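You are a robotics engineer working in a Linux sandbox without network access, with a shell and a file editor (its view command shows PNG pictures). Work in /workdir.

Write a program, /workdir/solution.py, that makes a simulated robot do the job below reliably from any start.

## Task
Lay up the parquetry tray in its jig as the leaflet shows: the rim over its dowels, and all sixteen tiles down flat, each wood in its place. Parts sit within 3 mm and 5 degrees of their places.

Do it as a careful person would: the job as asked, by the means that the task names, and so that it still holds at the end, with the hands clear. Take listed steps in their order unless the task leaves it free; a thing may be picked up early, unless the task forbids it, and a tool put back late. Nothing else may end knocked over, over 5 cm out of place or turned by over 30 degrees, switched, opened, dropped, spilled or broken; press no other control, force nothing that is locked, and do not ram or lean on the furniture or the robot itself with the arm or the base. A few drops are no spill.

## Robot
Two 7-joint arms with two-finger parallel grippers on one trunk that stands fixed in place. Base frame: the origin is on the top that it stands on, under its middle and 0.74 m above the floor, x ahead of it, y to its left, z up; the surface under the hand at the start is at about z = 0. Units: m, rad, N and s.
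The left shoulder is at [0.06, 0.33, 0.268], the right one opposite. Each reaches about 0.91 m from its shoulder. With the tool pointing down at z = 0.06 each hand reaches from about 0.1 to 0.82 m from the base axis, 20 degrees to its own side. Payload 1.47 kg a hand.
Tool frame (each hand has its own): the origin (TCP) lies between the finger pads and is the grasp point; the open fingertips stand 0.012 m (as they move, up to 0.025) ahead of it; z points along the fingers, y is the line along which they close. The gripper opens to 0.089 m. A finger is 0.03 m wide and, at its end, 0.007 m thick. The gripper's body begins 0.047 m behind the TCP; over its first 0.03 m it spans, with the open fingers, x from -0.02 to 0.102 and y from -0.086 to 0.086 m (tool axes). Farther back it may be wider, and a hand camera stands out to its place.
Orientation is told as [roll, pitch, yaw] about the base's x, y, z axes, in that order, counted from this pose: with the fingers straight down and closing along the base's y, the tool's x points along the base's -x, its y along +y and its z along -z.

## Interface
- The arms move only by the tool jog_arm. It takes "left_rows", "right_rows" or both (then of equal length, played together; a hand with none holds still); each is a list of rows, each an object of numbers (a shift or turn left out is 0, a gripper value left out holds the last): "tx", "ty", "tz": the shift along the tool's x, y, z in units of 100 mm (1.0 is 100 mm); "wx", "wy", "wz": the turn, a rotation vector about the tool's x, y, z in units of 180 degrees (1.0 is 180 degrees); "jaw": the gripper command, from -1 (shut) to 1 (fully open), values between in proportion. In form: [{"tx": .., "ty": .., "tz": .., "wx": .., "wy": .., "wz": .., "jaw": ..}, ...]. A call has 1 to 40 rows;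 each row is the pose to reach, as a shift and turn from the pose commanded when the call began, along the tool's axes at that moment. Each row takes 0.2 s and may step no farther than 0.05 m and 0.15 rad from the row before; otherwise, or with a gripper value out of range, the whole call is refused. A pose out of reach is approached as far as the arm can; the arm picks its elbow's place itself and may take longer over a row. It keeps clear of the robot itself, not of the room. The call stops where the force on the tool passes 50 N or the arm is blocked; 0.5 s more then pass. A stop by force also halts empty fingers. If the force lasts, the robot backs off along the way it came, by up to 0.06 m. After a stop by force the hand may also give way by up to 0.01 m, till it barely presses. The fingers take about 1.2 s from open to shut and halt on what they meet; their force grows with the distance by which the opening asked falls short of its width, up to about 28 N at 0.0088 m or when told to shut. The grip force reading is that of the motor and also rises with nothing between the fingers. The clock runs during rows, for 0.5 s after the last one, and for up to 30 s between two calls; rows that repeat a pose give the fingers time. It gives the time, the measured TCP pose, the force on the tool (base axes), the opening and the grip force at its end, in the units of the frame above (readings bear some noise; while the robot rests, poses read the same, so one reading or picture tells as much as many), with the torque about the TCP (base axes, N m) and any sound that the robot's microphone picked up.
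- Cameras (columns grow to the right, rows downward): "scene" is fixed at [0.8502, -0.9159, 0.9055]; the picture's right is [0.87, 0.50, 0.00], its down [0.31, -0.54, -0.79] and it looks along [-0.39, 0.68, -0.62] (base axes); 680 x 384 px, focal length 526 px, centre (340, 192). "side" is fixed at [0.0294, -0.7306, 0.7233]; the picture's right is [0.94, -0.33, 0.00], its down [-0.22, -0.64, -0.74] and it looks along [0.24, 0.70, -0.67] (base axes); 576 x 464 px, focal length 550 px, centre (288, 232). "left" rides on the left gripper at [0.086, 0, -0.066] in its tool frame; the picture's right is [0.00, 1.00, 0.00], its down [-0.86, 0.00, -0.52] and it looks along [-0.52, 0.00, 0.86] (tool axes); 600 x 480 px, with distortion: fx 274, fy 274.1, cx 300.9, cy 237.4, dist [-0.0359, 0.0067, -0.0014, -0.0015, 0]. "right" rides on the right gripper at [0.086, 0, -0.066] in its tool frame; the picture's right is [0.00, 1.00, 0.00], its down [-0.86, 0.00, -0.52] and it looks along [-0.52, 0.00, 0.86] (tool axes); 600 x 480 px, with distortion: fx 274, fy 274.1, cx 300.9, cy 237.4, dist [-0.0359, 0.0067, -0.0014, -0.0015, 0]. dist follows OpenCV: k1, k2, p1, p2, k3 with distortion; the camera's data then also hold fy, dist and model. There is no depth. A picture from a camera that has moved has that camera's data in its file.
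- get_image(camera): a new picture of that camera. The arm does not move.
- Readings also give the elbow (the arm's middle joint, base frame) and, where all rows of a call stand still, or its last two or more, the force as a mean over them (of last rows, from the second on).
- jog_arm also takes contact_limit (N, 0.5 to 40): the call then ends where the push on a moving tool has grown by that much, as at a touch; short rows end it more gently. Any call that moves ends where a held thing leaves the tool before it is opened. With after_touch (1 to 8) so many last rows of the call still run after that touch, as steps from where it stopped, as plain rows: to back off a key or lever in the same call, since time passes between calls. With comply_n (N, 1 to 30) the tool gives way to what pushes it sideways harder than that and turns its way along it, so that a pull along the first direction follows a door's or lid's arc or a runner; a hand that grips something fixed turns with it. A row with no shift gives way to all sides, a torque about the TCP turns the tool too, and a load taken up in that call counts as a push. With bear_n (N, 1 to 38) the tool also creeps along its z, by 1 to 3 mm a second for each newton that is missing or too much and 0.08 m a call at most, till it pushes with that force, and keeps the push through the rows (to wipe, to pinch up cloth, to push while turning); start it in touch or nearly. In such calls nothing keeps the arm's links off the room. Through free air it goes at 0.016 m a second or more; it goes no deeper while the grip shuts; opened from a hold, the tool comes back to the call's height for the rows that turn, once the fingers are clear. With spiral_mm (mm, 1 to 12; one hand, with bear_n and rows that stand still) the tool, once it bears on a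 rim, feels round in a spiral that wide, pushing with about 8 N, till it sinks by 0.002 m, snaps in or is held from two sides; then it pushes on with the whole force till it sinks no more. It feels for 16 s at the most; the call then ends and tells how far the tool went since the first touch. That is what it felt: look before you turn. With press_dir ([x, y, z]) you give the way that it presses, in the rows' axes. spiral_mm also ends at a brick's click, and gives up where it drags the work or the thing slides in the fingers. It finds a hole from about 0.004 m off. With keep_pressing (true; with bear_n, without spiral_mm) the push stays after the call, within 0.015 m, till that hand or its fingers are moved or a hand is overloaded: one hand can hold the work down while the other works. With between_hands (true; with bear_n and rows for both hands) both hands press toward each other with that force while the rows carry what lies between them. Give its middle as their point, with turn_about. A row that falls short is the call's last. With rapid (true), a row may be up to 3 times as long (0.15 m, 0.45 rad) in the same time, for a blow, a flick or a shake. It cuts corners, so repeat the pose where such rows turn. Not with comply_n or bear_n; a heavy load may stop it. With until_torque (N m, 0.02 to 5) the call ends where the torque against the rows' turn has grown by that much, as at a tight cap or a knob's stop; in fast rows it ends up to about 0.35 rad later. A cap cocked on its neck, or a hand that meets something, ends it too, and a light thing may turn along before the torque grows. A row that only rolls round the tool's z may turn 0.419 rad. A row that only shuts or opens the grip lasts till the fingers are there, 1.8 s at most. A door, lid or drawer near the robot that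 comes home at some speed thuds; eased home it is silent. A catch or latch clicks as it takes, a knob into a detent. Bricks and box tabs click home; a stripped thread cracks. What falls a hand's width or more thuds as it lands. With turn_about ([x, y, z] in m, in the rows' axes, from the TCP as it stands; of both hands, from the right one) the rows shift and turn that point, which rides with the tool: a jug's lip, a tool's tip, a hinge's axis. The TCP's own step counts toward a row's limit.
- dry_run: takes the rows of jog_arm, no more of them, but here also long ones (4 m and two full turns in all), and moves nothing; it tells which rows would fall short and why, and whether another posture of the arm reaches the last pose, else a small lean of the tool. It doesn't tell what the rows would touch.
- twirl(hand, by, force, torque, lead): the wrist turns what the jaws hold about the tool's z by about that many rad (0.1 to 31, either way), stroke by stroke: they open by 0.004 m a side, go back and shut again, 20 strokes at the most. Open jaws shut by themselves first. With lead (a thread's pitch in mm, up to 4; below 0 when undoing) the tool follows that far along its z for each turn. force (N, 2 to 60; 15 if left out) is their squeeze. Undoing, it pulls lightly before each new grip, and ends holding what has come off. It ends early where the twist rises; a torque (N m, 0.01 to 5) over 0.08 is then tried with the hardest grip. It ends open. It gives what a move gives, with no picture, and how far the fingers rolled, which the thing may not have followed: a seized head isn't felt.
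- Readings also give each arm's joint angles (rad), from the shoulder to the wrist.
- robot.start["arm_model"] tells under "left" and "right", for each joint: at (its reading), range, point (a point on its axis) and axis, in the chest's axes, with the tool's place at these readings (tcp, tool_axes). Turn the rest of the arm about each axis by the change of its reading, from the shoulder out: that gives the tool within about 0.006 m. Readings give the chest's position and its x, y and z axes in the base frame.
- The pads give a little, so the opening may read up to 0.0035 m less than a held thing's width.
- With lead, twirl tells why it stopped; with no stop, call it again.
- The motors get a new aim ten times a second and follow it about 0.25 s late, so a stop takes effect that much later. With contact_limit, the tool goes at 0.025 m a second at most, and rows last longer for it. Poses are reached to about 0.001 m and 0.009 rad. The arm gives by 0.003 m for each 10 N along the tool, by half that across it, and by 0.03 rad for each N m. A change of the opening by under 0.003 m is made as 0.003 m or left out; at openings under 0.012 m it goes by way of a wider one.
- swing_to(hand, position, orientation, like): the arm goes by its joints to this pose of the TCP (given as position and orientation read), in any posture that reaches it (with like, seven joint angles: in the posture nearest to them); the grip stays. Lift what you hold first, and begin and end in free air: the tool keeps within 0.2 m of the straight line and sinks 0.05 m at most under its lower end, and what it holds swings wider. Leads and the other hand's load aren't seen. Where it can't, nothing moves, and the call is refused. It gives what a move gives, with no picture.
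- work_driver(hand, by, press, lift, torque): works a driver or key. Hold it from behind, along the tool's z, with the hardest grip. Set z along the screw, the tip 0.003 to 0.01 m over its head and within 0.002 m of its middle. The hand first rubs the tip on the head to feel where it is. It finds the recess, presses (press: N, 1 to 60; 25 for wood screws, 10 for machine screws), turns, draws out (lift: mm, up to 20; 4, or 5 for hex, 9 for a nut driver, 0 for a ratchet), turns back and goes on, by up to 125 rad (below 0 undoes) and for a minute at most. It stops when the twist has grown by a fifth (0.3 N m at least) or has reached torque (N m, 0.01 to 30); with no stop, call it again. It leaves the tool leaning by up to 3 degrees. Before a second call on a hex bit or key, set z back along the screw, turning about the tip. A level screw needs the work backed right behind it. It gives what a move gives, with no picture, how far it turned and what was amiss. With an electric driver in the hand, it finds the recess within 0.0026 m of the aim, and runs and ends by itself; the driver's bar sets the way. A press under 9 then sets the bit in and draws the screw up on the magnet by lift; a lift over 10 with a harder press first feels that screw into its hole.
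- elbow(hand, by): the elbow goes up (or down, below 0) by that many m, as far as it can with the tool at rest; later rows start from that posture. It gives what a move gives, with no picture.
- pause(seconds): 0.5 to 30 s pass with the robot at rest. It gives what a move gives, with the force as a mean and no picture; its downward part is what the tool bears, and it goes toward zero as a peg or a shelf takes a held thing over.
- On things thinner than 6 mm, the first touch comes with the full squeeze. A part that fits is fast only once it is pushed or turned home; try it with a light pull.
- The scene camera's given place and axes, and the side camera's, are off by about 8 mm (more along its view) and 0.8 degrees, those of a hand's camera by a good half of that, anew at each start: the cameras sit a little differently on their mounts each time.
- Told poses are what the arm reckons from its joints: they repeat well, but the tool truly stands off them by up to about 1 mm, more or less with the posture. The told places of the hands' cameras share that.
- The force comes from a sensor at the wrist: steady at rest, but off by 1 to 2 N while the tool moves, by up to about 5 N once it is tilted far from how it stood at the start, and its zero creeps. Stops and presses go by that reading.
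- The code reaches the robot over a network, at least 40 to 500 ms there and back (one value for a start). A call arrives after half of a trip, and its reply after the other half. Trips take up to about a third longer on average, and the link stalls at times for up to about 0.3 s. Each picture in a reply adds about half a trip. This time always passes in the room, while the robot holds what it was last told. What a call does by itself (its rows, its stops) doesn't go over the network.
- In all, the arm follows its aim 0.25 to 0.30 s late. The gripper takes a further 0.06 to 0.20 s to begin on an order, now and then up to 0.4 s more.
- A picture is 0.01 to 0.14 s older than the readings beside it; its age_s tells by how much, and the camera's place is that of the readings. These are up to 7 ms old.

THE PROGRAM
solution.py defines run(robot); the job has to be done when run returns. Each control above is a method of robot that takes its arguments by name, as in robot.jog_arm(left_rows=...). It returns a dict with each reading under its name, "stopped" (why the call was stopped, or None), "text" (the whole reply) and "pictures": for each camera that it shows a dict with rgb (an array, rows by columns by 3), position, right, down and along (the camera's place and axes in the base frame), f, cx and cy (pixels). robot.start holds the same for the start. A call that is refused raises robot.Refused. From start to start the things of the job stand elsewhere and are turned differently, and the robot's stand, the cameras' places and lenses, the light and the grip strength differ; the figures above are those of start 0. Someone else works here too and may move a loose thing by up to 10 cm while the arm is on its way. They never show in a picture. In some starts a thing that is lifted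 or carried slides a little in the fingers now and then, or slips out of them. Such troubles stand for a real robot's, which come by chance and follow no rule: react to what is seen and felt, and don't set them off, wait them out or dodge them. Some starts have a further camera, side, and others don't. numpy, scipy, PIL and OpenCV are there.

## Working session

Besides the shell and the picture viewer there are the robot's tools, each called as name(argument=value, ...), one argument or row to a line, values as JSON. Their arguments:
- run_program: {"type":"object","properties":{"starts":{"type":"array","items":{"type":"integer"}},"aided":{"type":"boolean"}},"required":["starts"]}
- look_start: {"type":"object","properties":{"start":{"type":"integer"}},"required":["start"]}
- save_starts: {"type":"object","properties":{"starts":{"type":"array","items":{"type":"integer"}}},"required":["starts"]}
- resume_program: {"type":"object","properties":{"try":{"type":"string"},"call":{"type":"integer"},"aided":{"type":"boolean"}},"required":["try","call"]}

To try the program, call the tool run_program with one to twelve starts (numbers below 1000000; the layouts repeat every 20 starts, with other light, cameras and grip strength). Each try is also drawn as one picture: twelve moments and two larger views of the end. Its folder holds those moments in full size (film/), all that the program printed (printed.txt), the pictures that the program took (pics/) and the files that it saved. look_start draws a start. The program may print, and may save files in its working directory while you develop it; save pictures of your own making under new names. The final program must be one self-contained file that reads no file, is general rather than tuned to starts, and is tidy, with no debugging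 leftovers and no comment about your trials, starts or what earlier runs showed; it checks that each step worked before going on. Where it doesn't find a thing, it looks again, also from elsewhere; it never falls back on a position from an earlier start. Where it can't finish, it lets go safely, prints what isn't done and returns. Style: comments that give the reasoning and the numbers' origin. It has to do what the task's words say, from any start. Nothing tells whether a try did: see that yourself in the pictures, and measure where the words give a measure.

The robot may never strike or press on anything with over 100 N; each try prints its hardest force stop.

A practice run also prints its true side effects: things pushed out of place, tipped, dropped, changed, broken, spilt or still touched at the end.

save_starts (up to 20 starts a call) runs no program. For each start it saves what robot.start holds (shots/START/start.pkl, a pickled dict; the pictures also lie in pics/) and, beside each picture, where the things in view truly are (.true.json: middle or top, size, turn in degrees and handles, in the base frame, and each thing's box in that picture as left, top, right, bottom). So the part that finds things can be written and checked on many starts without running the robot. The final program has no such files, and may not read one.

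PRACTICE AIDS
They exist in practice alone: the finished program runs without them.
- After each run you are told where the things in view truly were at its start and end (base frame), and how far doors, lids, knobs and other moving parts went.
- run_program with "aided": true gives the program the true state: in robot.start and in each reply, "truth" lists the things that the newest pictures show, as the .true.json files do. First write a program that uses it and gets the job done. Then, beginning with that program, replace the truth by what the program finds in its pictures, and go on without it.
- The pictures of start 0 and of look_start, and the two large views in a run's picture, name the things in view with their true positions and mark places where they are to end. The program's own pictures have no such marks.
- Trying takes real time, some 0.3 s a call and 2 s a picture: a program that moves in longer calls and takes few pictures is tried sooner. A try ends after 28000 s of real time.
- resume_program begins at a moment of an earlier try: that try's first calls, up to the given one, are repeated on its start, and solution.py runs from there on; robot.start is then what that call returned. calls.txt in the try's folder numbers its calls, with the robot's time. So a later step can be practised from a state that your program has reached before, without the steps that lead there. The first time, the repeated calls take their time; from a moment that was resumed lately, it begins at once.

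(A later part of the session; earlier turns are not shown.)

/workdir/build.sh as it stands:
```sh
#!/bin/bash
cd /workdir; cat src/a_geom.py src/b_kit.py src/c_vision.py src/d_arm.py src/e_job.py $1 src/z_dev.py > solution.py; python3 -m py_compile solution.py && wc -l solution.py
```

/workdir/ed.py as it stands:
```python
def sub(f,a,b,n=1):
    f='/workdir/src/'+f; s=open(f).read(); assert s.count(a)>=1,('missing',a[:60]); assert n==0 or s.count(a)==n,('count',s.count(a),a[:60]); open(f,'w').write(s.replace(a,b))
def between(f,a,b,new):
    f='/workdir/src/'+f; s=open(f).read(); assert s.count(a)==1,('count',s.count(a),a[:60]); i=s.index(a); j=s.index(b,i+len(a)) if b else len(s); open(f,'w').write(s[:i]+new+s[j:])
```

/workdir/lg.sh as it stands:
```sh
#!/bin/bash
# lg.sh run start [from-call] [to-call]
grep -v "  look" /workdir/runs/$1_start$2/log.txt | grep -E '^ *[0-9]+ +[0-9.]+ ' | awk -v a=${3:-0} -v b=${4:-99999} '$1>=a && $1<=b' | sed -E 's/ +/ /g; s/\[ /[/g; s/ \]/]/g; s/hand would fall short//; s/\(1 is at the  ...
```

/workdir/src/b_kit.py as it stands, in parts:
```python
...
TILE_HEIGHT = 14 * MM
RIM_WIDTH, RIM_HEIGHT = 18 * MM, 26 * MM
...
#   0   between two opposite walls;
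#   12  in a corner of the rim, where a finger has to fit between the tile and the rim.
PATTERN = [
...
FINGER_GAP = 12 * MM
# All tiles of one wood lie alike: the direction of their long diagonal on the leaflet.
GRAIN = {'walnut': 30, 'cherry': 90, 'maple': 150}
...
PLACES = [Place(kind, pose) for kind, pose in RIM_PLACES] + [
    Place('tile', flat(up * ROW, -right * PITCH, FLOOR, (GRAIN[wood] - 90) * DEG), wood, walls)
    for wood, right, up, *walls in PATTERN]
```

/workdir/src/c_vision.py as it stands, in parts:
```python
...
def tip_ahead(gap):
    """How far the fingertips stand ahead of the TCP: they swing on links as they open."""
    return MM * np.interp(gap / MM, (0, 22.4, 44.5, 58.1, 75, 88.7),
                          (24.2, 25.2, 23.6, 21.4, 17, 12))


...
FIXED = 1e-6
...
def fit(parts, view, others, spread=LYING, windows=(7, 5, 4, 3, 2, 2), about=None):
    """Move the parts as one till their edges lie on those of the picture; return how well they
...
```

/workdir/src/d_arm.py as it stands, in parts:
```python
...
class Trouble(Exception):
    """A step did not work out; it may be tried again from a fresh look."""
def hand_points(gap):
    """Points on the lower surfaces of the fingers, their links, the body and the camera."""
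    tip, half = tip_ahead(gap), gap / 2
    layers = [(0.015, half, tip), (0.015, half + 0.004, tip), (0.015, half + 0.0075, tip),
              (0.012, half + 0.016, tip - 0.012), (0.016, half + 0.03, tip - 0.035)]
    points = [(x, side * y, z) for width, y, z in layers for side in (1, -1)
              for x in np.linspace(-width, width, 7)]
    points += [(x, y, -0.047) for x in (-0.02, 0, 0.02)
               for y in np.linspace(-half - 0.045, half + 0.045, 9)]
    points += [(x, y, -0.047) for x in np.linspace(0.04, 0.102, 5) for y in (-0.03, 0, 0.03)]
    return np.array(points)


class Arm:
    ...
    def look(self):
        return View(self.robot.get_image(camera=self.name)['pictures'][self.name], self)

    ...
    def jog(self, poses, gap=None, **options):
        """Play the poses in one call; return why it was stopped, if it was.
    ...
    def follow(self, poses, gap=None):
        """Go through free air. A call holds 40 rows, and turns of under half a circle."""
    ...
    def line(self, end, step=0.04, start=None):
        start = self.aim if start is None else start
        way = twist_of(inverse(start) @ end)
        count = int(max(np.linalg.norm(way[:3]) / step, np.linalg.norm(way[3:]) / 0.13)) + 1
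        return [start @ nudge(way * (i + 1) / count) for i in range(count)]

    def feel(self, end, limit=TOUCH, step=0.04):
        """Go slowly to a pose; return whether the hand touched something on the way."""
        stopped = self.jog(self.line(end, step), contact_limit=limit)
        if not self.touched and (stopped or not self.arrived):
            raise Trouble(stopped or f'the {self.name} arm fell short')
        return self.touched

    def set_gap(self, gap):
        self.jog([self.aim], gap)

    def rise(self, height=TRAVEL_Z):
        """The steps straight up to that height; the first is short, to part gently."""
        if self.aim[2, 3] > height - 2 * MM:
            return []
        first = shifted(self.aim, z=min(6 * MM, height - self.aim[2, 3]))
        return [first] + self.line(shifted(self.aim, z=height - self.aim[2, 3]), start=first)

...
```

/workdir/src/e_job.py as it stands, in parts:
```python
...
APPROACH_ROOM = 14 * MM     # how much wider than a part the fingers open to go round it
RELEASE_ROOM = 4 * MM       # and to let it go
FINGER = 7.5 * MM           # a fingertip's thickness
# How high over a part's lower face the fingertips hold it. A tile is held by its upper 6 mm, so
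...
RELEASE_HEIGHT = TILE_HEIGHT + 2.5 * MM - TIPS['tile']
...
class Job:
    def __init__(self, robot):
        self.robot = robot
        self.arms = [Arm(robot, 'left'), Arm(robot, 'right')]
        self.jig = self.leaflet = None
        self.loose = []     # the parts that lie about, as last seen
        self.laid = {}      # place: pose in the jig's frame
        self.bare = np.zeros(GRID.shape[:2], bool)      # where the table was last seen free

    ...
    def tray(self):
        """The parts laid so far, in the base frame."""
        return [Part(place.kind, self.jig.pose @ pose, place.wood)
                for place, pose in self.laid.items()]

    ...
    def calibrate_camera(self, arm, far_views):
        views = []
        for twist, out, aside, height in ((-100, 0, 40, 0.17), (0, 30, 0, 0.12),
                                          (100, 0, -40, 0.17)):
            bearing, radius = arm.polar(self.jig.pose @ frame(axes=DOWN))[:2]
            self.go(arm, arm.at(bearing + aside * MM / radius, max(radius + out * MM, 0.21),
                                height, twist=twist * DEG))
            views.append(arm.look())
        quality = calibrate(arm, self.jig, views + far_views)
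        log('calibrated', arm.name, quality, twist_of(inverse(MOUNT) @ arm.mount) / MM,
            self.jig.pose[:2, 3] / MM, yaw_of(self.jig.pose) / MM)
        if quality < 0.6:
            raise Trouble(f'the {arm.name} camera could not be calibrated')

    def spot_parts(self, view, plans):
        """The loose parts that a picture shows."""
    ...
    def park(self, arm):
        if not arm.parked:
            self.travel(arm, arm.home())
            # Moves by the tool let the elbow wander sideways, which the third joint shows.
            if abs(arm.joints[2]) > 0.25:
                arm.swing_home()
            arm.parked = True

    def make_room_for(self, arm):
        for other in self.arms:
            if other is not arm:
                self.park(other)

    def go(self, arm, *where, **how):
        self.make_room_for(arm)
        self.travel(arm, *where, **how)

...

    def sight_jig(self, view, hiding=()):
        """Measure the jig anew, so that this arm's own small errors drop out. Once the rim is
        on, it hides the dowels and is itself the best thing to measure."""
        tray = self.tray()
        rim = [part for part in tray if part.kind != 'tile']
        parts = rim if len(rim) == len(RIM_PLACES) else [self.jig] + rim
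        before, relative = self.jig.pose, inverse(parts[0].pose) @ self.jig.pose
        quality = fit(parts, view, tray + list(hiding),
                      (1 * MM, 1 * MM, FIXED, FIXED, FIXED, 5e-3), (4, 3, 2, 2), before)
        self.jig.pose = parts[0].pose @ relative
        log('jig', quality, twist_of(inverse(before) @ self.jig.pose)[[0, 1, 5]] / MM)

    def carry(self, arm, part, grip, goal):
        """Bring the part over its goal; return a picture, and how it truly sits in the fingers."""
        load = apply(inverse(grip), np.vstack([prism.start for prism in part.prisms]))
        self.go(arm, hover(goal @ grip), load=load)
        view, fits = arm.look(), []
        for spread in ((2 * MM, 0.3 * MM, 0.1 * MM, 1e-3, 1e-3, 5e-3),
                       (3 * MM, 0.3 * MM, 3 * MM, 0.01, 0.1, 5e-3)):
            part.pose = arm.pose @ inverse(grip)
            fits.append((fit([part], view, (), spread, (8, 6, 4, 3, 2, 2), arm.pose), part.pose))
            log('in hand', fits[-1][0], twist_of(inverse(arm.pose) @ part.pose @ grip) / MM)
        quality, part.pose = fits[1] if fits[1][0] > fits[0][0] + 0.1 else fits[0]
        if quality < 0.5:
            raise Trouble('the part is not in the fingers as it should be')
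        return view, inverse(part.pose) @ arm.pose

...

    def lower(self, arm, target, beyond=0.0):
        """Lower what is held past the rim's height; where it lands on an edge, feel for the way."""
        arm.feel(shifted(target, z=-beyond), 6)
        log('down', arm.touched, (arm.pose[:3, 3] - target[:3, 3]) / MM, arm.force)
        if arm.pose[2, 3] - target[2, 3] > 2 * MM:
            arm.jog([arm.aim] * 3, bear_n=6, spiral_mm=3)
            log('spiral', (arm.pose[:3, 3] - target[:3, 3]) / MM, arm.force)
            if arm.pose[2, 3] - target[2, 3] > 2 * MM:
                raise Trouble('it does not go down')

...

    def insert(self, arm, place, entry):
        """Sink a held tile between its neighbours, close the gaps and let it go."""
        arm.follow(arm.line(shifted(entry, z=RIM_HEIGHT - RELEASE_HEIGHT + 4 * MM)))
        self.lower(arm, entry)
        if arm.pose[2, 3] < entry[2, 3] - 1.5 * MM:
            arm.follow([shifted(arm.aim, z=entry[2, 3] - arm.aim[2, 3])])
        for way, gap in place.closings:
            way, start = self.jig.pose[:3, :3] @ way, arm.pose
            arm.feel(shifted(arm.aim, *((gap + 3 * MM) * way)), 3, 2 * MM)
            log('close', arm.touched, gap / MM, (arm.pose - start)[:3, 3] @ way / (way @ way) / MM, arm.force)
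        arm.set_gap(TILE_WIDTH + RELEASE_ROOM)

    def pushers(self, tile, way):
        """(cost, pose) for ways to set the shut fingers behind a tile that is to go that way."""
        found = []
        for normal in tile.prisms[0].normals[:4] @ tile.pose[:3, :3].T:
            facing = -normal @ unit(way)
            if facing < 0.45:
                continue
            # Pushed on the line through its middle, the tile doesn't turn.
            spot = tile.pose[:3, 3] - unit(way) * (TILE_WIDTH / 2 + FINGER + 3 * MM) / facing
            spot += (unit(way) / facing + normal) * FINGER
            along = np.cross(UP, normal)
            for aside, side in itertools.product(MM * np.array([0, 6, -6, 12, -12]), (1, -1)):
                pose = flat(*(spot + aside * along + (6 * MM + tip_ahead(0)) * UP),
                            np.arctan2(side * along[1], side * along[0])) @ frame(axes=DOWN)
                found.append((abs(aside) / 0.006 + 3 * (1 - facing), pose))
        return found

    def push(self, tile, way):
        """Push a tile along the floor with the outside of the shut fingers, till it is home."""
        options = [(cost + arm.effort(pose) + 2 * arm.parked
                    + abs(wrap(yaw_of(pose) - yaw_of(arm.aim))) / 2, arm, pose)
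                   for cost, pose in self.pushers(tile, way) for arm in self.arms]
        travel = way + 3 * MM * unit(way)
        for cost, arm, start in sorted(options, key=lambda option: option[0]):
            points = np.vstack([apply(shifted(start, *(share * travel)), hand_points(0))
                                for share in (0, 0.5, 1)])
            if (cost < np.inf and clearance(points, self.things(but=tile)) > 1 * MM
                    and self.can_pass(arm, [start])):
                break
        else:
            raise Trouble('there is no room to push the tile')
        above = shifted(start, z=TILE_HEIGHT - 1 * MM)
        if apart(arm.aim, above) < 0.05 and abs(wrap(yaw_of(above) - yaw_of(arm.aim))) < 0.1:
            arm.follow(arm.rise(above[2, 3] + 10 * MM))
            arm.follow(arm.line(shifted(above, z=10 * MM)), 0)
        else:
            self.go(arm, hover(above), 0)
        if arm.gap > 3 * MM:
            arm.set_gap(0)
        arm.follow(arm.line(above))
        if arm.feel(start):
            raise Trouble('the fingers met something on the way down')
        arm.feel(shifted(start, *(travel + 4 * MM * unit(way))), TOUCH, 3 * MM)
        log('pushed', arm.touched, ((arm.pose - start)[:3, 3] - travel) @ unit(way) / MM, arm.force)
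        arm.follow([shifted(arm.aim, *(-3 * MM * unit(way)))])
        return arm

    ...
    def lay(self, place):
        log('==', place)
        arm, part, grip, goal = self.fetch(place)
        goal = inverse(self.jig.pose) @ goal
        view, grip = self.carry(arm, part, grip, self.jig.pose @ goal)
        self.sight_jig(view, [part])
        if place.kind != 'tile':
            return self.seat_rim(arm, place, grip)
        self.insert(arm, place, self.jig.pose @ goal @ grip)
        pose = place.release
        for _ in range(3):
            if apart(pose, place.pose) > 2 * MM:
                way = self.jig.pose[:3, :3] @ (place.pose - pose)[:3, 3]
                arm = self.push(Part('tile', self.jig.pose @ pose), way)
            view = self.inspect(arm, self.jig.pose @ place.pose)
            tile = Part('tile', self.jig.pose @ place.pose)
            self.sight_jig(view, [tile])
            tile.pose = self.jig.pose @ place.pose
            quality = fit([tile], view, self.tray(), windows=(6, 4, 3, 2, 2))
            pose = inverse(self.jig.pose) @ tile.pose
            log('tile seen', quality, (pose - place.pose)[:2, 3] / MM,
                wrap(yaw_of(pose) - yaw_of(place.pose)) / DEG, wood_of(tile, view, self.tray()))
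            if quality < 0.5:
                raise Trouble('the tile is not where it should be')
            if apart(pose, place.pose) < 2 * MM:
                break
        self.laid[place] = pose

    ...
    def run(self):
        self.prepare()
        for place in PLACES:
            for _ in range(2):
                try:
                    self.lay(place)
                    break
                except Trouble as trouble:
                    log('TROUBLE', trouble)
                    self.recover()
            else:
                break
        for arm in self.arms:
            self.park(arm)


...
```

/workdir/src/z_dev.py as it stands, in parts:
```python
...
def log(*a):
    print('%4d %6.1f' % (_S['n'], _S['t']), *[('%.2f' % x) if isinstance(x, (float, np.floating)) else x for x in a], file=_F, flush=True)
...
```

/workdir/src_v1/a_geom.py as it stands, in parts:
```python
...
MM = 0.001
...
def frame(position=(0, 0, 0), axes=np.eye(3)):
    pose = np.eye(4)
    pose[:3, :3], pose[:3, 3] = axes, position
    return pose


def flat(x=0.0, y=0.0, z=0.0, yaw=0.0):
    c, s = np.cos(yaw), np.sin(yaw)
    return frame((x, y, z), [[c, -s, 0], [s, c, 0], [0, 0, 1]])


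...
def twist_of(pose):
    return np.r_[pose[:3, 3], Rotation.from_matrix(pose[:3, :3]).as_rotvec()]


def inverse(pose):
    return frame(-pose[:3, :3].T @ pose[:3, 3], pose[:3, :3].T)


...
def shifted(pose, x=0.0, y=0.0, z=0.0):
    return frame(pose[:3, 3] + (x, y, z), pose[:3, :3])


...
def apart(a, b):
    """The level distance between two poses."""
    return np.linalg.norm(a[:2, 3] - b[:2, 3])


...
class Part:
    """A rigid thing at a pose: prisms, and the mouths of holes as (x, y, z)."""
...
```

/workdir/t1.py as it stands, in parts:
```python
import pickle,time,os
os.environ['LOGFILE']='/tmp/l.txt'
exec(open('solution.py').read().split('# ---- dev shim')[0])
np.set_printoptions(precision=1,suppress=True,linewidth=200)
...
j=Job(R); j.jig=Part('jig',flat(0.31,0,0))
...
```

```bash
cd /workdir; python3 - <<'E'
from ed import sub,between
between('b_kit.py',"#   12  in a corner","# All tiles of one wood","""#   17  in a corner of the rim, where a finger has to fit between the tile and the rim.
PATTERN = [
    ('maple', -1.25, -1.5, (270, 3), (210, 17)), ('maple', -1.75, -0.5, (270, 3), (210, 7)),
    ('walnut', -1.75, 0.5, (150, 3), (270, 3)), ('walnut', -1.25, 1.5, (90, 0), (150, 17)),
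    ('maple', -0.25, -1.5, (270, 3), (210, 3)), ('cherry', -1, 0, (150, 3), (210, 7)),
    ('walnut', -0.25, -0.5, (270, 3), (150, 3)), ('maple', -0.25, 0.5, (270, 3), (210, 7)),
    ('walnut', -0.25, 1.5, (90, 0), (150, 3)), ('cherry', 0.5, 1, (210, 3), (150, 7)),
    ('cherry', 0.5, -1, (150, 3), (210, 7)), ('walnut', 1.25, -1.5, (330, 0), (270, 17)),
    ('maple', 1.25, 1.5, (30, 0), (90, 17)), ('cherry', 2, 0, (330, 17), (30, 17)),
    ('maple', 1.25, -0.5, (270, 0), (30, 0)), ('walnut', 1.25, 0.5, (90, 0), (330, 0)),
]
FINGER_GAP = 17 * MM
""")
between('d_arm.py',"    layers = [(0.015, half, tip)","    points = [(x, side",'''    # A finger ends in a plate 7 mm thick; 7.7 mm behind its tip a block makes it 13 mm.
    layers = [(0.015, half, tip), (0.015, half + 0.0035, tip), (0.015, half + 0.007, tip),
              (0.012, half + 0.013, tip - 0.0077), (0.016, half + 0.03, tip - 0.035)]
''')
sub('e_job.py',"FINGER = 7.5 * MM           # a fingertip's thickness","FINGER = 7 * MM             # a fingertip's thickness")
sub('e_job.py',"(6 * MM + tip_ahead(0))","(8.5 * MM + tip_ahead(0))")
sub('e_job.py',"above = shifted(start, z=TILE_HEIGHT - 1 * MM)","above = shifted(start, z=9 * MM)")
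sub('e_job.py',"""            arm.follow(arm.rise(above[2, 3] + 10 * MM))
            arm.follow(arm.line(shifted(above, z=10 * MM)), 0)""","""            arm.follow(arm.rise(above[2, 3] + 13 * MM))
            arm.follow(arm.line(shifted(above, z=13 * MM)), 0)""")
between('e_job.py',"    def sight_jig(","    def carry(",'''    def sight_jig(self, view, held):
        """The jig's pose as this picture has it, which takes out the posture's own error."""
        jig = Part('jig', self.jig.pose)
        quality = fit([jig], view, self.tray() + [held],
                      (1 * MM, 1 * MM, FIXED, FIXED, FIXED, 3e-3), (4, 3, 2, 2))
        log('jig', quality, twist_of(inverse(self.jig.pose) @ jig.pose)[[0, 1, 5]] / MM)
        return jig.pose

''')
sub('e_job.py',"""        if quality < 0.6:
            raise Trouble(f'the {arm.name} camera could not be calibrated')
""","""        if quality < 0.6:
            raise Trouble(f'the {arm.name} camera could not be calibrated')
        self.jig_for[arm] = self.jig.pose
""")
sub('e_job.py',"""        self.loose = []     # the parts""","""        self.jig_for = {}   # arm: the jig's pose by that arm's own reckoning
        self.loose = []     # the parts""")
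sub('e_job.py',"""                self.park(other)

""","""                self.park(other)
        if arm in self.jig_for:
            self.jig.pose = self.jig_for[arm]

""")
between('e_job.py',"    def lower(","    def insert(",'''    def lower(self, arm, target, slack, beyond=0.0):
        """Lower what is held to within `slack` of the target. Where it lands on an edge
        instead, feel round for the way in."""
        arm.feel(shifted(target, z=-beyond), 6)
        log('down', arm.touched, (arm.pose[:3, 3] - target[:3, 3]) / MM, arm.force)
        if arm.pose[2, 3] - target[2, 3] > slack:
            arm.jog([arm.aim] * 3, bear_n=6, spiral_mm=3)
            log('spiral', (arm.pose[:3, 3] - target[:3, 3]) / MM, arm.force)
            if arm.pose[2, 3] - target[2, 3] > slack:
                raise Trouble('it does not go down')

    def seat_rim(self, arm, place, seated):
        """Lower a rail or an end over its dowels."""
        arm.follow(arm.line(shifted(seated, z=RIM_HEIGHT + 4 * MM)))
        self.lower(arm, seated, 5 * MM, 2 * MM)
        arm.set_gap(RIM_WIDTH + APPROACH_ROOM)
        arm.follow(arm.rise())
        view = arm.look()
        part = Part(place.kind, self.jig.pose @ place.pose)
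        quality = fit([part], view, self.tray(), windows=(3, 2, 2))
        log('rim seen', quality, twist_of(inverse(self.jig.pose @ place.pose) @ part.pose) / MM)
        self.laid[place] = place.pose

''')
sub('e_job.py',"        self.lower(arm, entry)\n","        self.lower(arm, entry, 2.5 * MM)\n")
between('e_job.py',"        goal = inverse(self.jig.pose) @ goal","        pose = place.release",'''        view, grip = self.carry(arm, part, grip, goal)
        entry = self.jig.pose @ shifted(place.entry, z=RELEASE_HEIGHT)
        if place.kind != 'tile':
            # An end meets the rails' mitres before its dowels, so it keeps a little outside.
            seated = place.pose @ flat(0.3 * MM * (place.kind == 'end'))
            return self.seat_rim(arm, place, self.sight_jig(view, part) @ seated @ grip)
        self.insert(arm, place, frame(entry[:3, 3], goal[:3, :3]) @ grip)
''')
sub('e_job.py',"""            tile = Part('tile', self.jig.pose @ place.pose)
            self.sight_jig(view, [tile])
            tile.pose = self.jig.pose @ place.pose
""","""            tile = Part('tile', self.jig.pose @ place.pose)
""")
sub('e_job.py',"if apart(pose, place.pose) > 2 * MM:","if apart(pose, place.pose) > 2.5 * MM:")
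sub('e_job.py',"if apart(pose, place.pose) < 2 * MM:","if apart(pose, place.pose) < 2.5 * MM:")
sub('e_job.py',"""            for _ in range(2):
                try:""","""            for _ in range(3):
                try:""")
sub('e_job.py',"""        for place in PLACES:
            for _ in range(3):""","""        for place in PLACES[len(self.laid):]:
            for _ in range(3):""")
E
./build.sh; python3 t1.py | sed 's/np.float64//g' | awk '{print $1,$10,$NF}' | paste -sd' '
```

```text
1332 solution.py
rim 10 0.] rim 10 0.] rim 4 0.] rim 4 0.] maple 4 -19.6] maple 4 0.] walnut 4 0.] walnut 4 -19.6] maple 4 0.] cherry 24 0.] walnut 24 0.] maple 24 0.] walnut 4 0.] cherry 24 0.] cherry 24 0.] walnut 4 -9.8] maple 4 -9.8] cherry 16 19.6] maple 24 0.] walnut 24 0.]
```

run_program(
  starts=[0,1,2,3,4,5],
)

```text
start 0: the program ran to its end; ended at 452 s after 259 calls; force stops 0; side effects: none; picture: runs/012_start0/film.png
truly, at the start (base frame, m): rim rail middle [0.475, 0.18, 0.013], turned -82.0 degrees; rim end middle [0.337, -0.381, 0.013], turned -88.0 degrees; rim rail middle [0.486, -0.01, 0.013], turned -90.0 degrees; rim end middle [0.384, 0.588, 0.013], turned 61.0 degrees; maple tile middle [0.465, 0.342, 0.007], turned -121.0 degrees; maple tile middle [0.386, -0.142, 0.007], turned -61.0 degrees; maple tile middle [0.386, 0.434, 0.007], turned -120.0 degrees; maple tile middle [0.125, -0.135, 0.007], turned -45.0 degrees; maple tile middle [0.307, 0.342, 0.007], turned -120.0 degrees; maple tile middle [0.386, -0.234, 0.007], turned -57.0 degrees; walnut tile middle [0.149, 0.252, 0.007], turned -104.0 degrees; walnut tile middle [0.465, 0.434, 0.007], turned -119.0 degrees; walnut tile middle [0.202, 0.429, 0.007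], turned -139.0 degrees; walnut tile middle [0.31, -0.262, 0.007], turned -93.0 degrees; walnut tile middle [0.557, -0.205, 0.007], turned -62.0 degrees; walnut tile middle [0.386, 0.342, 0.007], turned -119.0 degrees
truly, at the end (base frame, m): rim rail middle [0.406, 0.101, 0.032], turned 90.0 degrees; rim end middle [0.31, -0.02, 0.032], turned -90.0 degrees; rim rail middle [0.214, 0.1, 0.032], turned -90.0 degrees; rim end middle [0.31, 0.221, 0.032], turned 90.0 degrees; maple tile middle [0.465, 0.342, 0.007], turned -121.0 degrees; maple tile middle [0.244, 0.163, 0.026], turned -120.0 degrees; maple tile middle [0.386, 0.434, 0.007], turned -120.0 degrees; maple tile middle [0.244, 0.114, 0.026], turned 60.0 degrees; maple tile middle [0.307, 0.342, 0.007], turned -120.0 degrees; maple tile middle [0.288, 0.189, 0.026], turned 60.0 degrees; walnut tile middle [0.149, 0.252, 0.007], turned -104.0 degrees; walnut tile middle [0.289, 0.107, 0.026], turned 121.0 degrees; walnut tile middle [0.202, 0.429, 0.007], turned -139.0 degrees; walnut tile middle [0.289, 0.108, 0.054], turned -61.0 degrees; walnut tile middle [0.332, 0.188, 0.026], turned -60.0 degrees; walnut tile middle [0.29, 0.106, 0.04], turned 122.0 degrees

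start 1: the program ran to its end; ended at 471 s after 329 calls; force stops 0; side effects: none; picture: runs/012_start1/film.png
truly, at the start (base frame, m): rim rail middle [0.482, 0.094, 0.013], turned -77.0 degrees; rim end middle [0.272, -0.492, 0.013], turned -97.0 degrees; rim rail middle [0.483, -0.094, 0.013], turned -80.0 degrees; rim end middle [0.293, 0.459, 0.013], turned 92.0 degrees; maple tile middle [0.465, 0.242, 0.007], turned -121.0 degrees; maple tile middle [0.383, -0.23, 0.007], turned -69.0 degrees; maple tile middle [0.386, 0.334, 0.007], turned -120.0 degrees; maple tile middle [0.217, -0.226, 0.007], turned -83.0 degrees; maple tile middle [0.307, 0.242, 0.007], turned -120.0 degrees; maple tile middle [0.386, -0.334, 0.007], turned -57.0 degrees; walnut tile middle [0.145, 0.236, 0.007], turned -139.0 degrees; walnut tile middle [0.549, 0.262, 0.007], turned -119.0 degrees; walnut tile middle [0.214, 0.337, 0.007], turned -115.0 degrees; walnut tile middle [0.307, -0.334, 0.007], turned -62.0 degrees; walnut tile middle [0.544, -0.342, 0.007], turned -42.0 degrees; walnut tile middle [0.387, 0.242, 0.007], turned -114.0 degrees
truly, at the end (base frame, m): rim rail middle [0.406, 0.001, 0.032], turned 90.0 degrees; rim end middle [0.311, -0.12, 0.032], turned -90.0 degrees; rim rail middle [0.214, 0.0, 0.032], turned -90.0 degrees; rim end middle [0.31, 0.121, 0.032], turned 90.0 degrees; maple tile middle [0.465, 0.242, 0.007], turned -121.0 degrees; maple tile middle [0.244, 0.063, 0.026], turned -120.0 degrees; maple tile middle [0.386, 0.334, 0.007], turned -120.0 degrees; maple tile middle [0.217, -0.226, 0.007], turned -83.0 degrees; maple tile middle [0.244, 0.014, 0.026], turned -120.0 degrees; maple tile middle [0.288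, 0.089, 0.026], turned 60.0 degrees; walnut tile middle [0.289, 0.008, 0.054], turned -61.0 degrees; walnut tile middle [0.288, 0.009, 0.026], turned 120.0 degrees; walnut tile middle [0.214, 0.337, 0.007], turned -115.0 degrees; walnut tile middle [0.375, 0.064, 0.026], turned 120.0 degrees; walnut tile middle [0.331, 0.089, 0.026], turned 120.0 degrees; walnut tile middle [0.287, 0.013, 0.04], turned 121.0 degrees

start 2: the program ran to its end; ended at 510 s after 276 calls; force stops 0; side effects: none; picture: runs/012_start2/film.png
truly, at the start (base frame, m): rim rail middle [0.467, 0.094, 0.013], turned -87.0 degrees; rim end middle [0.33, -0.502, 0.013], turned -115.0 degrees; rim rail middle [0.49, -0.098, 0.013], turned -92.0 degrees; rim end middle [0.272, 0.475, 0.013], turned 105.0 degrees; maple tile middle [0.465, 0.242, 0.007], turned -121.0 degrees; maple tile middle [0.384, -0.237, 0.007], turned -79.0 degrees; maple tile middle [0.386, 0.334, 0.007], turned -120.0 degrees; maple tile middle [0.137, -0.142, 0.007], turned -56.0 degrees; maple tile middle [0.307, 0.242, 0.007], turned -120.0 degrees; maple tile middle [0.386, -0.334, 0.007], turned -57.0 degrees; walnut tile middle [0.11, 0.205, 0.007], turned -105.0 degrees; walnut tile middle [0.504, 0.338, 0.007], turned -118.0 degrees; walnut tile middle [0.209, 0.299, 0.007], turned -109.0 degrees; walnut tile middle [0.307, -0.334, 0.007], turned -62.0 degrees; walnut tile middle [0.55, -0.324, 0.007], turned -86.0 degrees; walnut tile middle [0.386, 0.242, 0.007], turned -119.0 degrees
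truly, at the end (base frame, m): rim rail middle [0.407, 0.0, 0.032], turned 90.0 degrees; rim end middle [0.311, -0.121, 0.032], turned -90.0 degrees; rim rail middle [0.215, 0.0, 0.032], turned -90.0 degrees; rim end middle [0.31, 0.121, 0.032], turned 90.0 degrees; maple tile middle [0.465, 0.242, 0.007], turned -121.0 degrees; maple tile middle [0.245, 0.062, 0.026], turned -120.0 degrees; maple tile middle [0.386, 0.334, 0.007], turned -120.0 degrees; maple tile middle [0.137, -0.142, 0.007], turned -56.0 degrees; maple tile middle [0.307, 0.242, 0.007], turned -120.0 degrees; maple tile middle [0.287, 0.087, 0.026], turned 60.0 degrees; walnut tile middle [0.11, 0.205, 0.007], turned -105.0 degrees; walnut tile middle [0.504, 0.338, 0.007], turned -118.0 degrees; walnut tile middle [0.209, 0.299, 0.007], turned -109.0 degrees; walnut tile middle [0.375, 0.046, 0.04], turned 118.0 degrees; walnut tile middle [0.375, 0.043, 0.026], turned -62.0 degrees; walnut tile middle [0.377, 0.046, 0.054], turned -61.0 degrees

start 3: the program ran to its end; ended at 549 s after 331 calls; force stops 0; side effects: none; picture: runs/012_start3/film.png
truly, at the start (base frame, m): rim rail middle [0.491, -0.015, 0.013], turned -85.0 degrees; rim end middle [0.31, -0.594, 0.013], turned -99.0 degrees; rim rail middle [0.486, -0.21, 0.013], turned -90.0 degrees; rim end middle [0.347, 0.401, 0.013], turned 109.0 degrees; maple tile middle [0.48, 0.137, 0.007], turned -99.0 degrees; maple tile middle [0.386, -0.342, 0.007], turned -61.0 degrees; maple tile middle [0.386, 0.234, 0.007], turned -120.0 degrees; maple tile middle [0.163, -0.327, 0.007], turned -87.0 degrees; maple tile middle [0.313, 0.127, 0.007], turned -109.0 degrees; maple tile middle [0.385, -0.439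, 0.007], turned -62.0 degrees; walnut tile middle [0.121, 0.124, 0.007], turned -94.0 degrees; walnut tile middle [0.508, 0.246, 0.007], turned -117.0 degrees; walnut tile middle [0.16, 0.247, 0.007], turned -106.0 degrees; walnut tile middle [0.312, -0.464, 0.007], turned -73.0 degrees; walnut tile middle [0.54, -0.41, 0.007], turned -80.0 degrees; walnut tile middle [0.386, 0.142, 0.007], turned -119.0 degrees
truly, at the end (base frame, m): rim rail middle [0.214, -0.1, 0.032], turned -90.0 degrees; rim end middle [0.31, 0.021, 0.032], turned 90.0 degrees; rim rail middle [0.407, -0.1, 0.032], turned 90.0 degrees; rim end middle [0.311, -0.22, 0.032], turned -90.0 degrees; maple tile middle [0.289, -0.011, 0.026], turned -120.0 degrees; maple tile middle [0.386, -0.342, 0.007], turned -61.0 degrees; maple tile middle [0.245, -0.037, 0.026], turned 60.0 degrees; maple tile middle [0.163, -0.327, 0.007], turned -87.0 degrees; maple tile middle [0.245, -0.086, 0.026], turned 60.0 degrees; maple tile middle [0.33, -0.086, 0.026], turned 60.0 degrees; walnut tile middle [0.287, -0.086, 0.026], turned -60.0 degrees; walnut tile middle [0.332, -0.011, 0.026], turned 120.0 degrees; walnut tile middle [0.16, 0.247, 0.007], turned -106.0 degrees; walnut tile middle [0.374, -0.094, 0.026], turned -59.0 degrees; walnut tile middle [0.374, -0.094, 0.04], turned 121.0 degrees; walnut tile middle [0.376, -0.037, 0.026], turned -60.0 degrees

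start 4: the program ran to its end; ended at 371 s after 191 calls; force stops 0; side effects: none; picture: runs/012_start4/film.png
truly, at the start (base frame, m): rim rail middle [0.487, 0.107, 0.013], turned -111.0 degrees; rim end middle [0.221, -0.483, 0.013], turned -72.0 degrees; rim rail middle [0.477, -0.094, 0.013], turned -82.0 degrees; rim end middle [0.231, 0.463, 0.013], turned 89.0 degrees; maple tile middle [0.465, 0.242, 0.007], turned -121.0 degrees; maple tile middle [0.381, -0.229, 0.007], turned -78.0 degrees; maple tile middle [0.386, 0.334, 0.007], turned -120.0 degrees; maple tile middle [0.185, -0.233, 0.007], turned -68.0 degrees; maple tile middle [0.307, 0.242, 0.007], turned -120.0 degrees; maple tile middle [0.386, -0.334, 0.007], turned -57.0 degrees; walnut tile middle [0.127, 0.207, 0.007], turned -111.0 degrees; walnut tile middle [0.474, 0.366, 0.007], turned -153.0 degrees; walnut tile middle [0.166, 0.339, 0.007], turned -134.0 degrees; walnut tile middle [0.307, -0.339, 0.007], turned -65.0 degrees; walnut tile middle [0.551, -0.283, 0.007], turned -71.0 degrees; walnut tile middle [0.386, 0.242, 0.007], turned -119.0 degrees
truly, at the end (base frame, m): rim rail middle [0.406, 0.0, 0.032], turned 90.0 degrees; rim end middle [0.31, -0.12, 0.032], turned -90.0 degrees; rim rail middle [0.213, 0.0, 0.032], turned -90.0 degrees; rim end middle [0.31, 0.121, 0.032], turned 90.0 degrees; maple tile middle [0.465, 0.242, 0.007], turned -121.0 degrees; maple tile middle [0.244, 0.063, 0.026], turned -120.0 degrees; maple tile middle [0.386, 0.334, 0.007], turned -120.0 degrees; maple tile middle [0.185, -0.233, 0.007], turned -68.0 degrees; maple tile middle [0.307, 0.242, 0.007], turned -120.0 degrees; maple tile middle [0.287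, 0.088, 0.026], turned 60.0 degrees; walnut tile middle [0.127, 0.207, 0.007], turned -111.0 degrees; walnut tile middle [0.337, 0.083, 0.054], turned 121.0 degrees; walnut tile middle [0.166, 0.339, 0.007], turned -134.0 degrees; walnut tile middle [0.336, 0.084, 0.04], turned -58.0 degrees; walnut tile middle [0.332, 0.082, 0.026], turned 119.0 degrees; walnut tile middle [0.386, 0.242, 0.007], turned -119.0 degrees

start 5: the program ran to its end; ended at 370 s after 206 calls; force stops 0; side effects: none; picture: runs/012_start5/film.png
truly, at the start (base frame, m): rim rail middle [0.484, -0.001, 0.013], turned -96.0 degrees; rim end middle [0.321, -0.573, 0.013], turned -107.0 degrees; rim rail middle [0.479, -0.198, 0.013], turned -76.0 degrees; rim end middle [0.338, 0.358, 0.013], turned 93.0 degrees; maple tile middle [0.465, 0.142, 0.007], turned -121.0 degrees; maple tile middle [0.386, -0.342, 0.007], turned -61.0 degrees; maple tile middle [0.386, 0.234, 0.007], turned -120.0 degrees; maple tile middle [0.179, -0.336, 0.007], turned -47.0 degrees; maple tile middle [0.312, 0.117, 0.007], turned -106.0 degrees; maple tile middle [0.386, -0.434, 0.007], turned -57.0 degrees; walnut tile middle [0.137, 0.083, 0.007], turned -126.0 degrees; walnut tile middle [0.465, 0.234, 0.007], turned -119.0 degrees; walnut tile middle [0.16, 0.246, 0.007], turned -116.0 degrees; walnut tile middle [0.307, -0.434, 0.007], turned -62.0 degrees; walnut tile middle [0.576, -0.383, 0.007], turned -44.0 degrees; walnut tile middle [0.386, 0.142, 0.007], turned -119.0 degrees
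truly, at the end (base frame, m): rim rail middle [0.406, -0.1, 0.032], turned 90.0 degrees; rim end middle [0.309, 0.021, 0.032], turned 90.0 degrees; rim rail middle [0.214, -0.1, 0.032], turned -90.0 degrees; rim end middle [0.31, -0.22, 0.032], turned -90.0 degrees; maple tile middle [0.244, -0.037, 0.026], turned 60.0 degrees; maple tile middle [0.386, -0.342, 0.007], turned -61.0 degrees; maple tile middle [0.386, 0.234, 0.007], turned -120.0 degrees; maple tile middle [0.179, -0.336, 0.007], turned -47.0 degrees; maple tile middle [0.286, -0.012, 0.026], turned -120.0 degrees; maple tile middle [0.386, -0.434, 0.007], turned -57.0 degrees; walnut tile middle [0.36, -0.045, 0.04], turned -61.0 degrees; walnut tile middle [0.33, -0.012, 0.026], turned 119.0 degrees; walnut tile middle [0.16, 0.246, 0.007], turned -116.0 degrees; walnut tile middle [0.307, -0.434, 0.007], turned -62.0 degrees; walnut tile middle [0.377, -0.054, 0.054], turned -61.0 degrees; walnut tile middle [0.373, -0.057, 0.026], turned -62.0 degrees
```

```bash
cd /workdir; cat > tl.sh <<'E'
#!/bin/bash
# one line per placement
./lg.sh $1 $2 $3 $4 | grep -vE ' PIC |calibrated|  dry| jig [0-9]' | sed -E 's/^ ?([0-9]+) [0-9.]+ == (...)[a-z]* [a-z]+ at (\(.*\)).*/@\1 \2\3/; s/^ ?[0-9]+ [0-9.]+ //; s/hover (.)[a-z]+ [a-z]+ (\[[^]]*\]).*/\1\2/; s/gripped.*//; s/in hand ([0-9.]+) \[([^ ]+) [^ ]+ ([^ ]+) [^ ]+ ([^ ]+) .*/h\1 \2 \3 \4/; s/down (T|F)[a-z]+ \[[^ ]+ [^ ]+ ([^ ]+)\].*/d\1\2/; s/close (T|F)[a-z]+ ([0-9]+)\.00 ([^ ]+).*/c\1\2:\3/; s/pushed (T|F)[a-z]+ ([^ ]+).*/p\1\2/; s/(tile|rim) seen/S/; s/STOPPED stopped in row [0-9]+ \([a-z]+ hand\): (.{0,22}).*/STOP \1/' | paste -sd' ' | sed 's/ \?@/\n/g; s/  */ /g'
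E
chmod +x tl.sh; for s in 0 1 2 3 4 5; do echo "--- $s"; ./tl.sh 012 $s | tail -n +6 | cut -c1-260; done
```

```text
--- 0
98 map(-65, 62) r[386.04 -140.92] h0.85 -0.93 -0.01 -0.02 h0.98 -0.86 0.68 -15.57 dF-1.01 cF3:5.04 pF3.33 S 0.71 [-2.2 0.45] -0.24 maple
119 map(-22, 88) r[386.37 -233.36] h0.98 -0.21 0.05 -0.07 h0.93 -0.6 0.89 -14.04 dF-0.65 cF3:4.50 cT7:8.14 S 1.00 [-1.12 -0.91] 0.66 maple
134 wal(22, 88) r[556.73 -204.] h0.98 -0.79 0.04 0.07 h0.91 -1.64 1.18 6.86 dF-0.35 cT3:3.55 cT3:4.26 S 0.93 [-0.92 0.29] 0.89 walnut
149 wal(65, 62) r[227.22 -118.55] h0.92 0.33 0.05 0.3 h0.95 -0.44 0.29 17.67 dF-0.25 cT0:1.16 pF2.79 S 1.00 [0.23 1.68] 0.74 walnut
170 map(-65, 12) l[125.18 -135.1] h0.77 -0.07 0.04 0.25 h0.92 -0.35 -0.57 22.45 dF-0.23 cT3:3.71 cF3:5.11 S 0.78 [-2.03 0.21] -0.57 maple
187 che(0, 50) l[307.22 433.65] h0.62 -0.11 0.02 0.1 h0.92 1.7 -1.4 -49.28 dF0.08 cT3:3.84 cT7:7.61 S 0.77 [-0.09 0.71] -0.20 cherry
202 wal(-22, 12) l[465.18 433.48] h0.95 -0.78 0.01 0.02 h0.97 -0.97 0.46 -5.76 dF-0.52 cF3:5.25 cF3:4.85 S 0.83 [-1.09 2.42] -1.11 walnut TROUBLE there is no room to push the tile
222 wal(-22, 12) l[385.97 341.38] h0.79 0.95 0.02 0.08 h0.85 0.49 0.77 -6.61 dT5.57 spiral [-1.81 -0.29 5.47] [1.3 -1.5 6.6] TROUBLE it does not go down
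240 wal(-22, 12) l[309.29 -262.05] h0.88 0.14 0. -0.07 h0.95 0.68 -0.11 -26.15 dT19.69 spiral [-2.36 -0.15 19.59] [1.5 -1.7 6.4] TROUBLE it does not go down
--- 1
96 map(-65, 62) r[383. -230.13] h0.78 -0.4 0.04 0.22 h0.93 -0.71 1.72 -27.62 dF-0.45 cF3:4.72 pF2.90 S 0.65 [-1.93 0.15] -0.45 maple
118 map(-22, 88) r[386.42 -333.76] h0.84 -0.64 0.03 -0.01 h0.91 -0.56 0.36 -11.65 dF-0.63 cF3:4.26 cT7:8.14 S 1.00 [-1.11 -0.9] 0.24 maple
133 wal(22, 88) r[544.3 -341.17] h0.91 -0.49 0. 0.12 h0.91 -0.71 -0.11 13.61 dF-0.41 cT3:3.64 cT3:3.95 S 1.00 [-1.94 1.1] 0.44 walnut
148 wal(65, 62) dry right : row 4, 5, 6, 7, 8 (row 4: the arm would meet the other arm; short by 0.054 m and 0.07 rad; another po dry right : row 4, 5, 6 (row 4: the arm would meet the other arm; short by 0.054 m and 0.07 rad; no clear posture dry right : row 
174 map(-65, 12) r[306.9 242.15] h0.72 -1.34 -0.04 -0.22 h0.90 -1.11 1.18 -35.36 dF-0.62 cF3:5.22 cF3:5.72 S 0.76 [0.55 0.95] -0.07 maple
189 che(0, 50) r[465.42 -241.55] h0.78 0.02 -0.02 -0.1 h0.93 -0.78 1.43 -21.6 dF-0.16 cT3:3.90 cF7:9.02 S 0.65 [-0.39 0.92] -1.81 cherry
204 wal(-22, 12) dry right : row 3, 4, 5, 6, 7 (row 3: the arm would meet the other arm; short by 0.059 m and 0.07 rad; another po dry right : row 3, 4, 5 (row 3: the arm would meet the other arm; short by 0.059 m and 0.07 rad; no clear posture dry right : row
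232 wal(-22, 12) l[386.95 241.54] h0.88 0.34 0.01 0.04 h0.93 -0.01 0.61 -6.68 dT4.98 spiral [0.96 1.91 4.88] [-1.8 0.8 6.8] TROUBLE it does not go down
250 wal(-22, 12) dry right : row 20, 21, 22, 23, 24 (row 20: the arm would meet the other arm; short by 0.063 m and 0.07 rad; anot dry right : row 20, 21, 22 (row 20: the arm would meet the other arm; short by 0.063 m and 0.07 rad; no clear pos dry right : row
--- 2
131 map(-65, 62) r[383.07 -237.85] TROUBLE the fingers did not close on the part
144 map(-65, 62) r[437.02 -303.07] h0.78 -1.11 -0.04 -0.2 h0.78 -0.45 -1.25 13.1 dF-0.87 cT3:4.95 pF2.53 S 0.68 [-1.58 -0.02] -0.51 maple
165 map(-22, 88) r[385.19 -333.91] h0.80 -0.28 0.02 -0.07 h0.95 -0.06 0.32 -18.8 dF0.08 cF3:5.33 cT7:7.53 S 0.97 [-1.24 -0.38] 0.77 maple
180 wal(22, 88) dry right : row 4, 5, 6, 7 (row 4: the arm would meet the other arm; short by 0.052 m and 0.175 rad; another post dry right : row 4, 5, 6 (row 4: the arm would meet the other arm; short by 0.052 m and 0.175 rad; no clear postur r[297.29 -214.69
197 wal(65, 62) r[549.53 -323.96] h0.87 -0.29 0.04 0.02 h0.91 -0.75 0.94 -15.92 dT16.65 spiral [1.7 -0.2 -9.05] [-1.3 1.8 4.8] cT0:0.21 pF2.92 S 0.76 [-1.47 2.61] -1.03 walnut TROUBLE there is no room to push the tile
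226 wal(65, 62) dry right : row 4, 5, 6, 7, 8 (row 4: the arm would meet the other arm; short by 0.064 m and 0.052 rad; another p dry right : row 4, 5, 6 (row 4: the arm would meet the other arm; short by 0.064 m and 0.052 rad; no clear postur dry right : row 
249 wal(65, 62) dry right : row 4, 5, 6, 7, 8 (row 4: the arm would meet the other arm; short by 0.059 m and 0.017 rad; another p dry right : row 4, 5, 6 (row 4: the arm would meet the other arm; short by 0.059 m and 0.017 rad; no clear postur dry right : row 
--- 3
96 map(-65, 62) l[385.76 233.56] h0.71 0.06 0.02 -0.04 h0.93 0.4 0.24 -18.43 dF0.36 cT3:4.05 pF3.01 S 1.00 [-1.43 0.53] -0.23 maple
119 map(-22, 88) l[479.72 136.47] h0.70 -0.62 0.01 0.06 h0.83 -0.68 -1.35 34.8 dF0.27 cF3:5.16 cT7:7.45 S 0.73 [-1.34 0.25] -0.37 maple
134 wal(22, 88) l[507.67 245.69] h0.70 -0.1 0.04 0.2 h0.71 -0.68 0.49 10.76 dF-0.35 cT3:4.59 cT3:3.33 S 0.88 [-0.97 1.59] 1.11 walnut
149 wal(65, 62) l[385.9 141.79] h1.00 -0.36 0.05 0.02 h0.89 -0.93 0.88 -9.61 dT16.65 spiral [-2.35 6.15 -9.15] [1.4 -1.5 5.7] cF0:2.47 pF3.52 S 1.00 [0.22 1.96] 0.79 walnut
173 map(-65, 12) l[312.43 126.46] TROUBLE the fingers did not close on the part
186 map(-65, 12) l[395.27 169.18] h0.69 -0.38 0.03 -0.1 h0.93 -0.08 0.62 -29.8 dF-0.23 cT3:2.99 cF3:5.72 S 1.00 [-0.65 0.6] 0.01 maple
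202 che(0, 50) l[288.81 259.36] h0.70 -0.82 -0. -0.05 h0.88 -0.8 0.89 -25.06 dF-0.71 cT3:4.68 cF7:10.40 S 0.85 [-0.08 0.03] 0.40 cherry
218 wal(-22, 12) r[120.84 122.71] h0.95 -0.16 0.03 0.11 h0.97 -1.13 1.48 1.06 dF-0.64 cF3:5.51 cT3:3.12 S 0.95 [-1.43 1.9] 0.51 walnut
234 map(22, 12) r[384.79 -438.69] h0.65 -2.38 -0.02 -0.19 h0.90 -2.24 1.21 -39.83 dF-0.71 cF3:5.15 cT7:7.79 S 1.00 [-1.93 1.13] 0.28 maple
249 wal(65, 12) r[310.94 -463.35] h0.89 -1.77 -0.04 -0.06 h0.91 -1.4 -0.51 -2.28 dT15.53 STOP it sank and bears agai spiral [-3.6 1.1 -2.87] [0.3 -0.2 0.3] cF0:1.77 cT3:3.64 S 0.80 [-3.15 1.09] -0.90 walnut TROUBLE there is no room to push the tile
271 wal(65, 12) dry right : row 5, 6, 7, 8 (row 5: the arm would meet the other arm; short by 0.045 m and 0.0 rad; another postur dry right : row 5, 6, 7 (row 5: the arm would meet the other arm; short by 0.045 m and 0.0 rad; no clear posture r[539.33 -409.12]
293 wal(65, 12) dry right : row 6, 7, 8, 9 (row 6: the arm would meet the other arm; short by 0.046 m and 0.017 rad; another post dry right : row 6, 7, 8 (row 6: the arm would meet the other arm; short by 0.046 m and 0.017 rad; no clear postur dry right : row 
--- 4
87 map(-65, 62) r[381.38 -228.07] h0.73 -1.14 0.01 0.16 h0.90 -1.01 -1.33 29.35 dF0.46 cT3:4.65 pF3.13 S 1.00 [-0.95 0.47] -0.61 maple
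108 map(-22, 88) r[385.98 -334.21] h0.78 -1.13 0.05 -0.02 h0.89 -1.12 0.65 -14.63 dF-0.27 cF3:5.15 cT7:7.79 S 1.00 [-1.78 0.23] 0.45 maple
123 wal(22, 88) dry right : row 4, 5, 6, 7 (row 4: the arm would meet the other arm; short by 0.044 m and 0.157 rad; another post dry right : row 4, 5, 6 (row 4: the arm would meet the other arm; short by 0.044 m and 0.157 rad; no clear postur r[551.14 -281.84
147 wal(22, 88) dry right : row 5, 6, 7, 8 (row 5: the arm would meet the other arm; short by 0.059 m and 0.227 rad; another post dry right : row 5, 6, 7 (row 5: the arm would meet the other arm; short by 0.059 m and 0.227 rad; no clear postur r[306.89 -338.82
166 wal(22, 88) dry right : row 4, 5, 6, 7, 8 (row 4: the arm would meet the other arm; short by 0.005 m and 0.017 rad; another p dry right : row 4, 5, 6, 7 (row 4: the arm would meet the other arm; short by 0.005 m and 0.017 rad; no clear pos l[473.71 366.51]
--- 5
93 map(-65, 62) l[464.77 141.77] h0.89 0.94 -0.01 -0.11 h0.98 0.75 0.37 -13.72 dF-0.4 cT3:4.55 pF3.41 S 1.00 [-0.73 1.28] -0.65 maple
116 map(-22, 88) l[312.17 117.44] h0.72 0.24 0.01 0.12 h0.93 0.2 -1.79 40.88 dF-0.22 cF3:4.57 cT7:7.62 S 0.71 [-0.83 1.39] 0.27 maple
131 wal(22, 88) l[464.64 233.93] h0.75 0.1 0.04 0.21 h0.70 -0.29 0.44 1.89 dF-0.25 cT3:3.90 cT3:3.83 S 0.97 [-1.43 1.38] 0.98 walnut
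146 wal(65, 62) l[385.79 141.58] h0.66 -0.33 0.01 -0.16 h0.84 0.43 -0.12 -37.12 dT16.93 STOP it sank and bears agai spiral [-1.92 -0.5 4.83] [-0.2 -0.2 0.] TROUBLE it does not go down
163 wal(65, 62) l[137.04 82.64] h0.80 -0.4 0.01 -0.15 h0.86 0.25 -0.6 -32.85 dT5.48 spiral [-7.27 4.46 5.48] [-0.2 -3. 6.8] TROUBLE it does not go down
181 wal(65, 62) r[576.06 -382.62] h0.85 -0.6 -0.08 -0.19 h0.86 1.68 -3.44 32.22 dT18.57 spiral [1.33 3.27 17.97] [-1.2 -0.2 5.2] TROUBLE it does not go down
```

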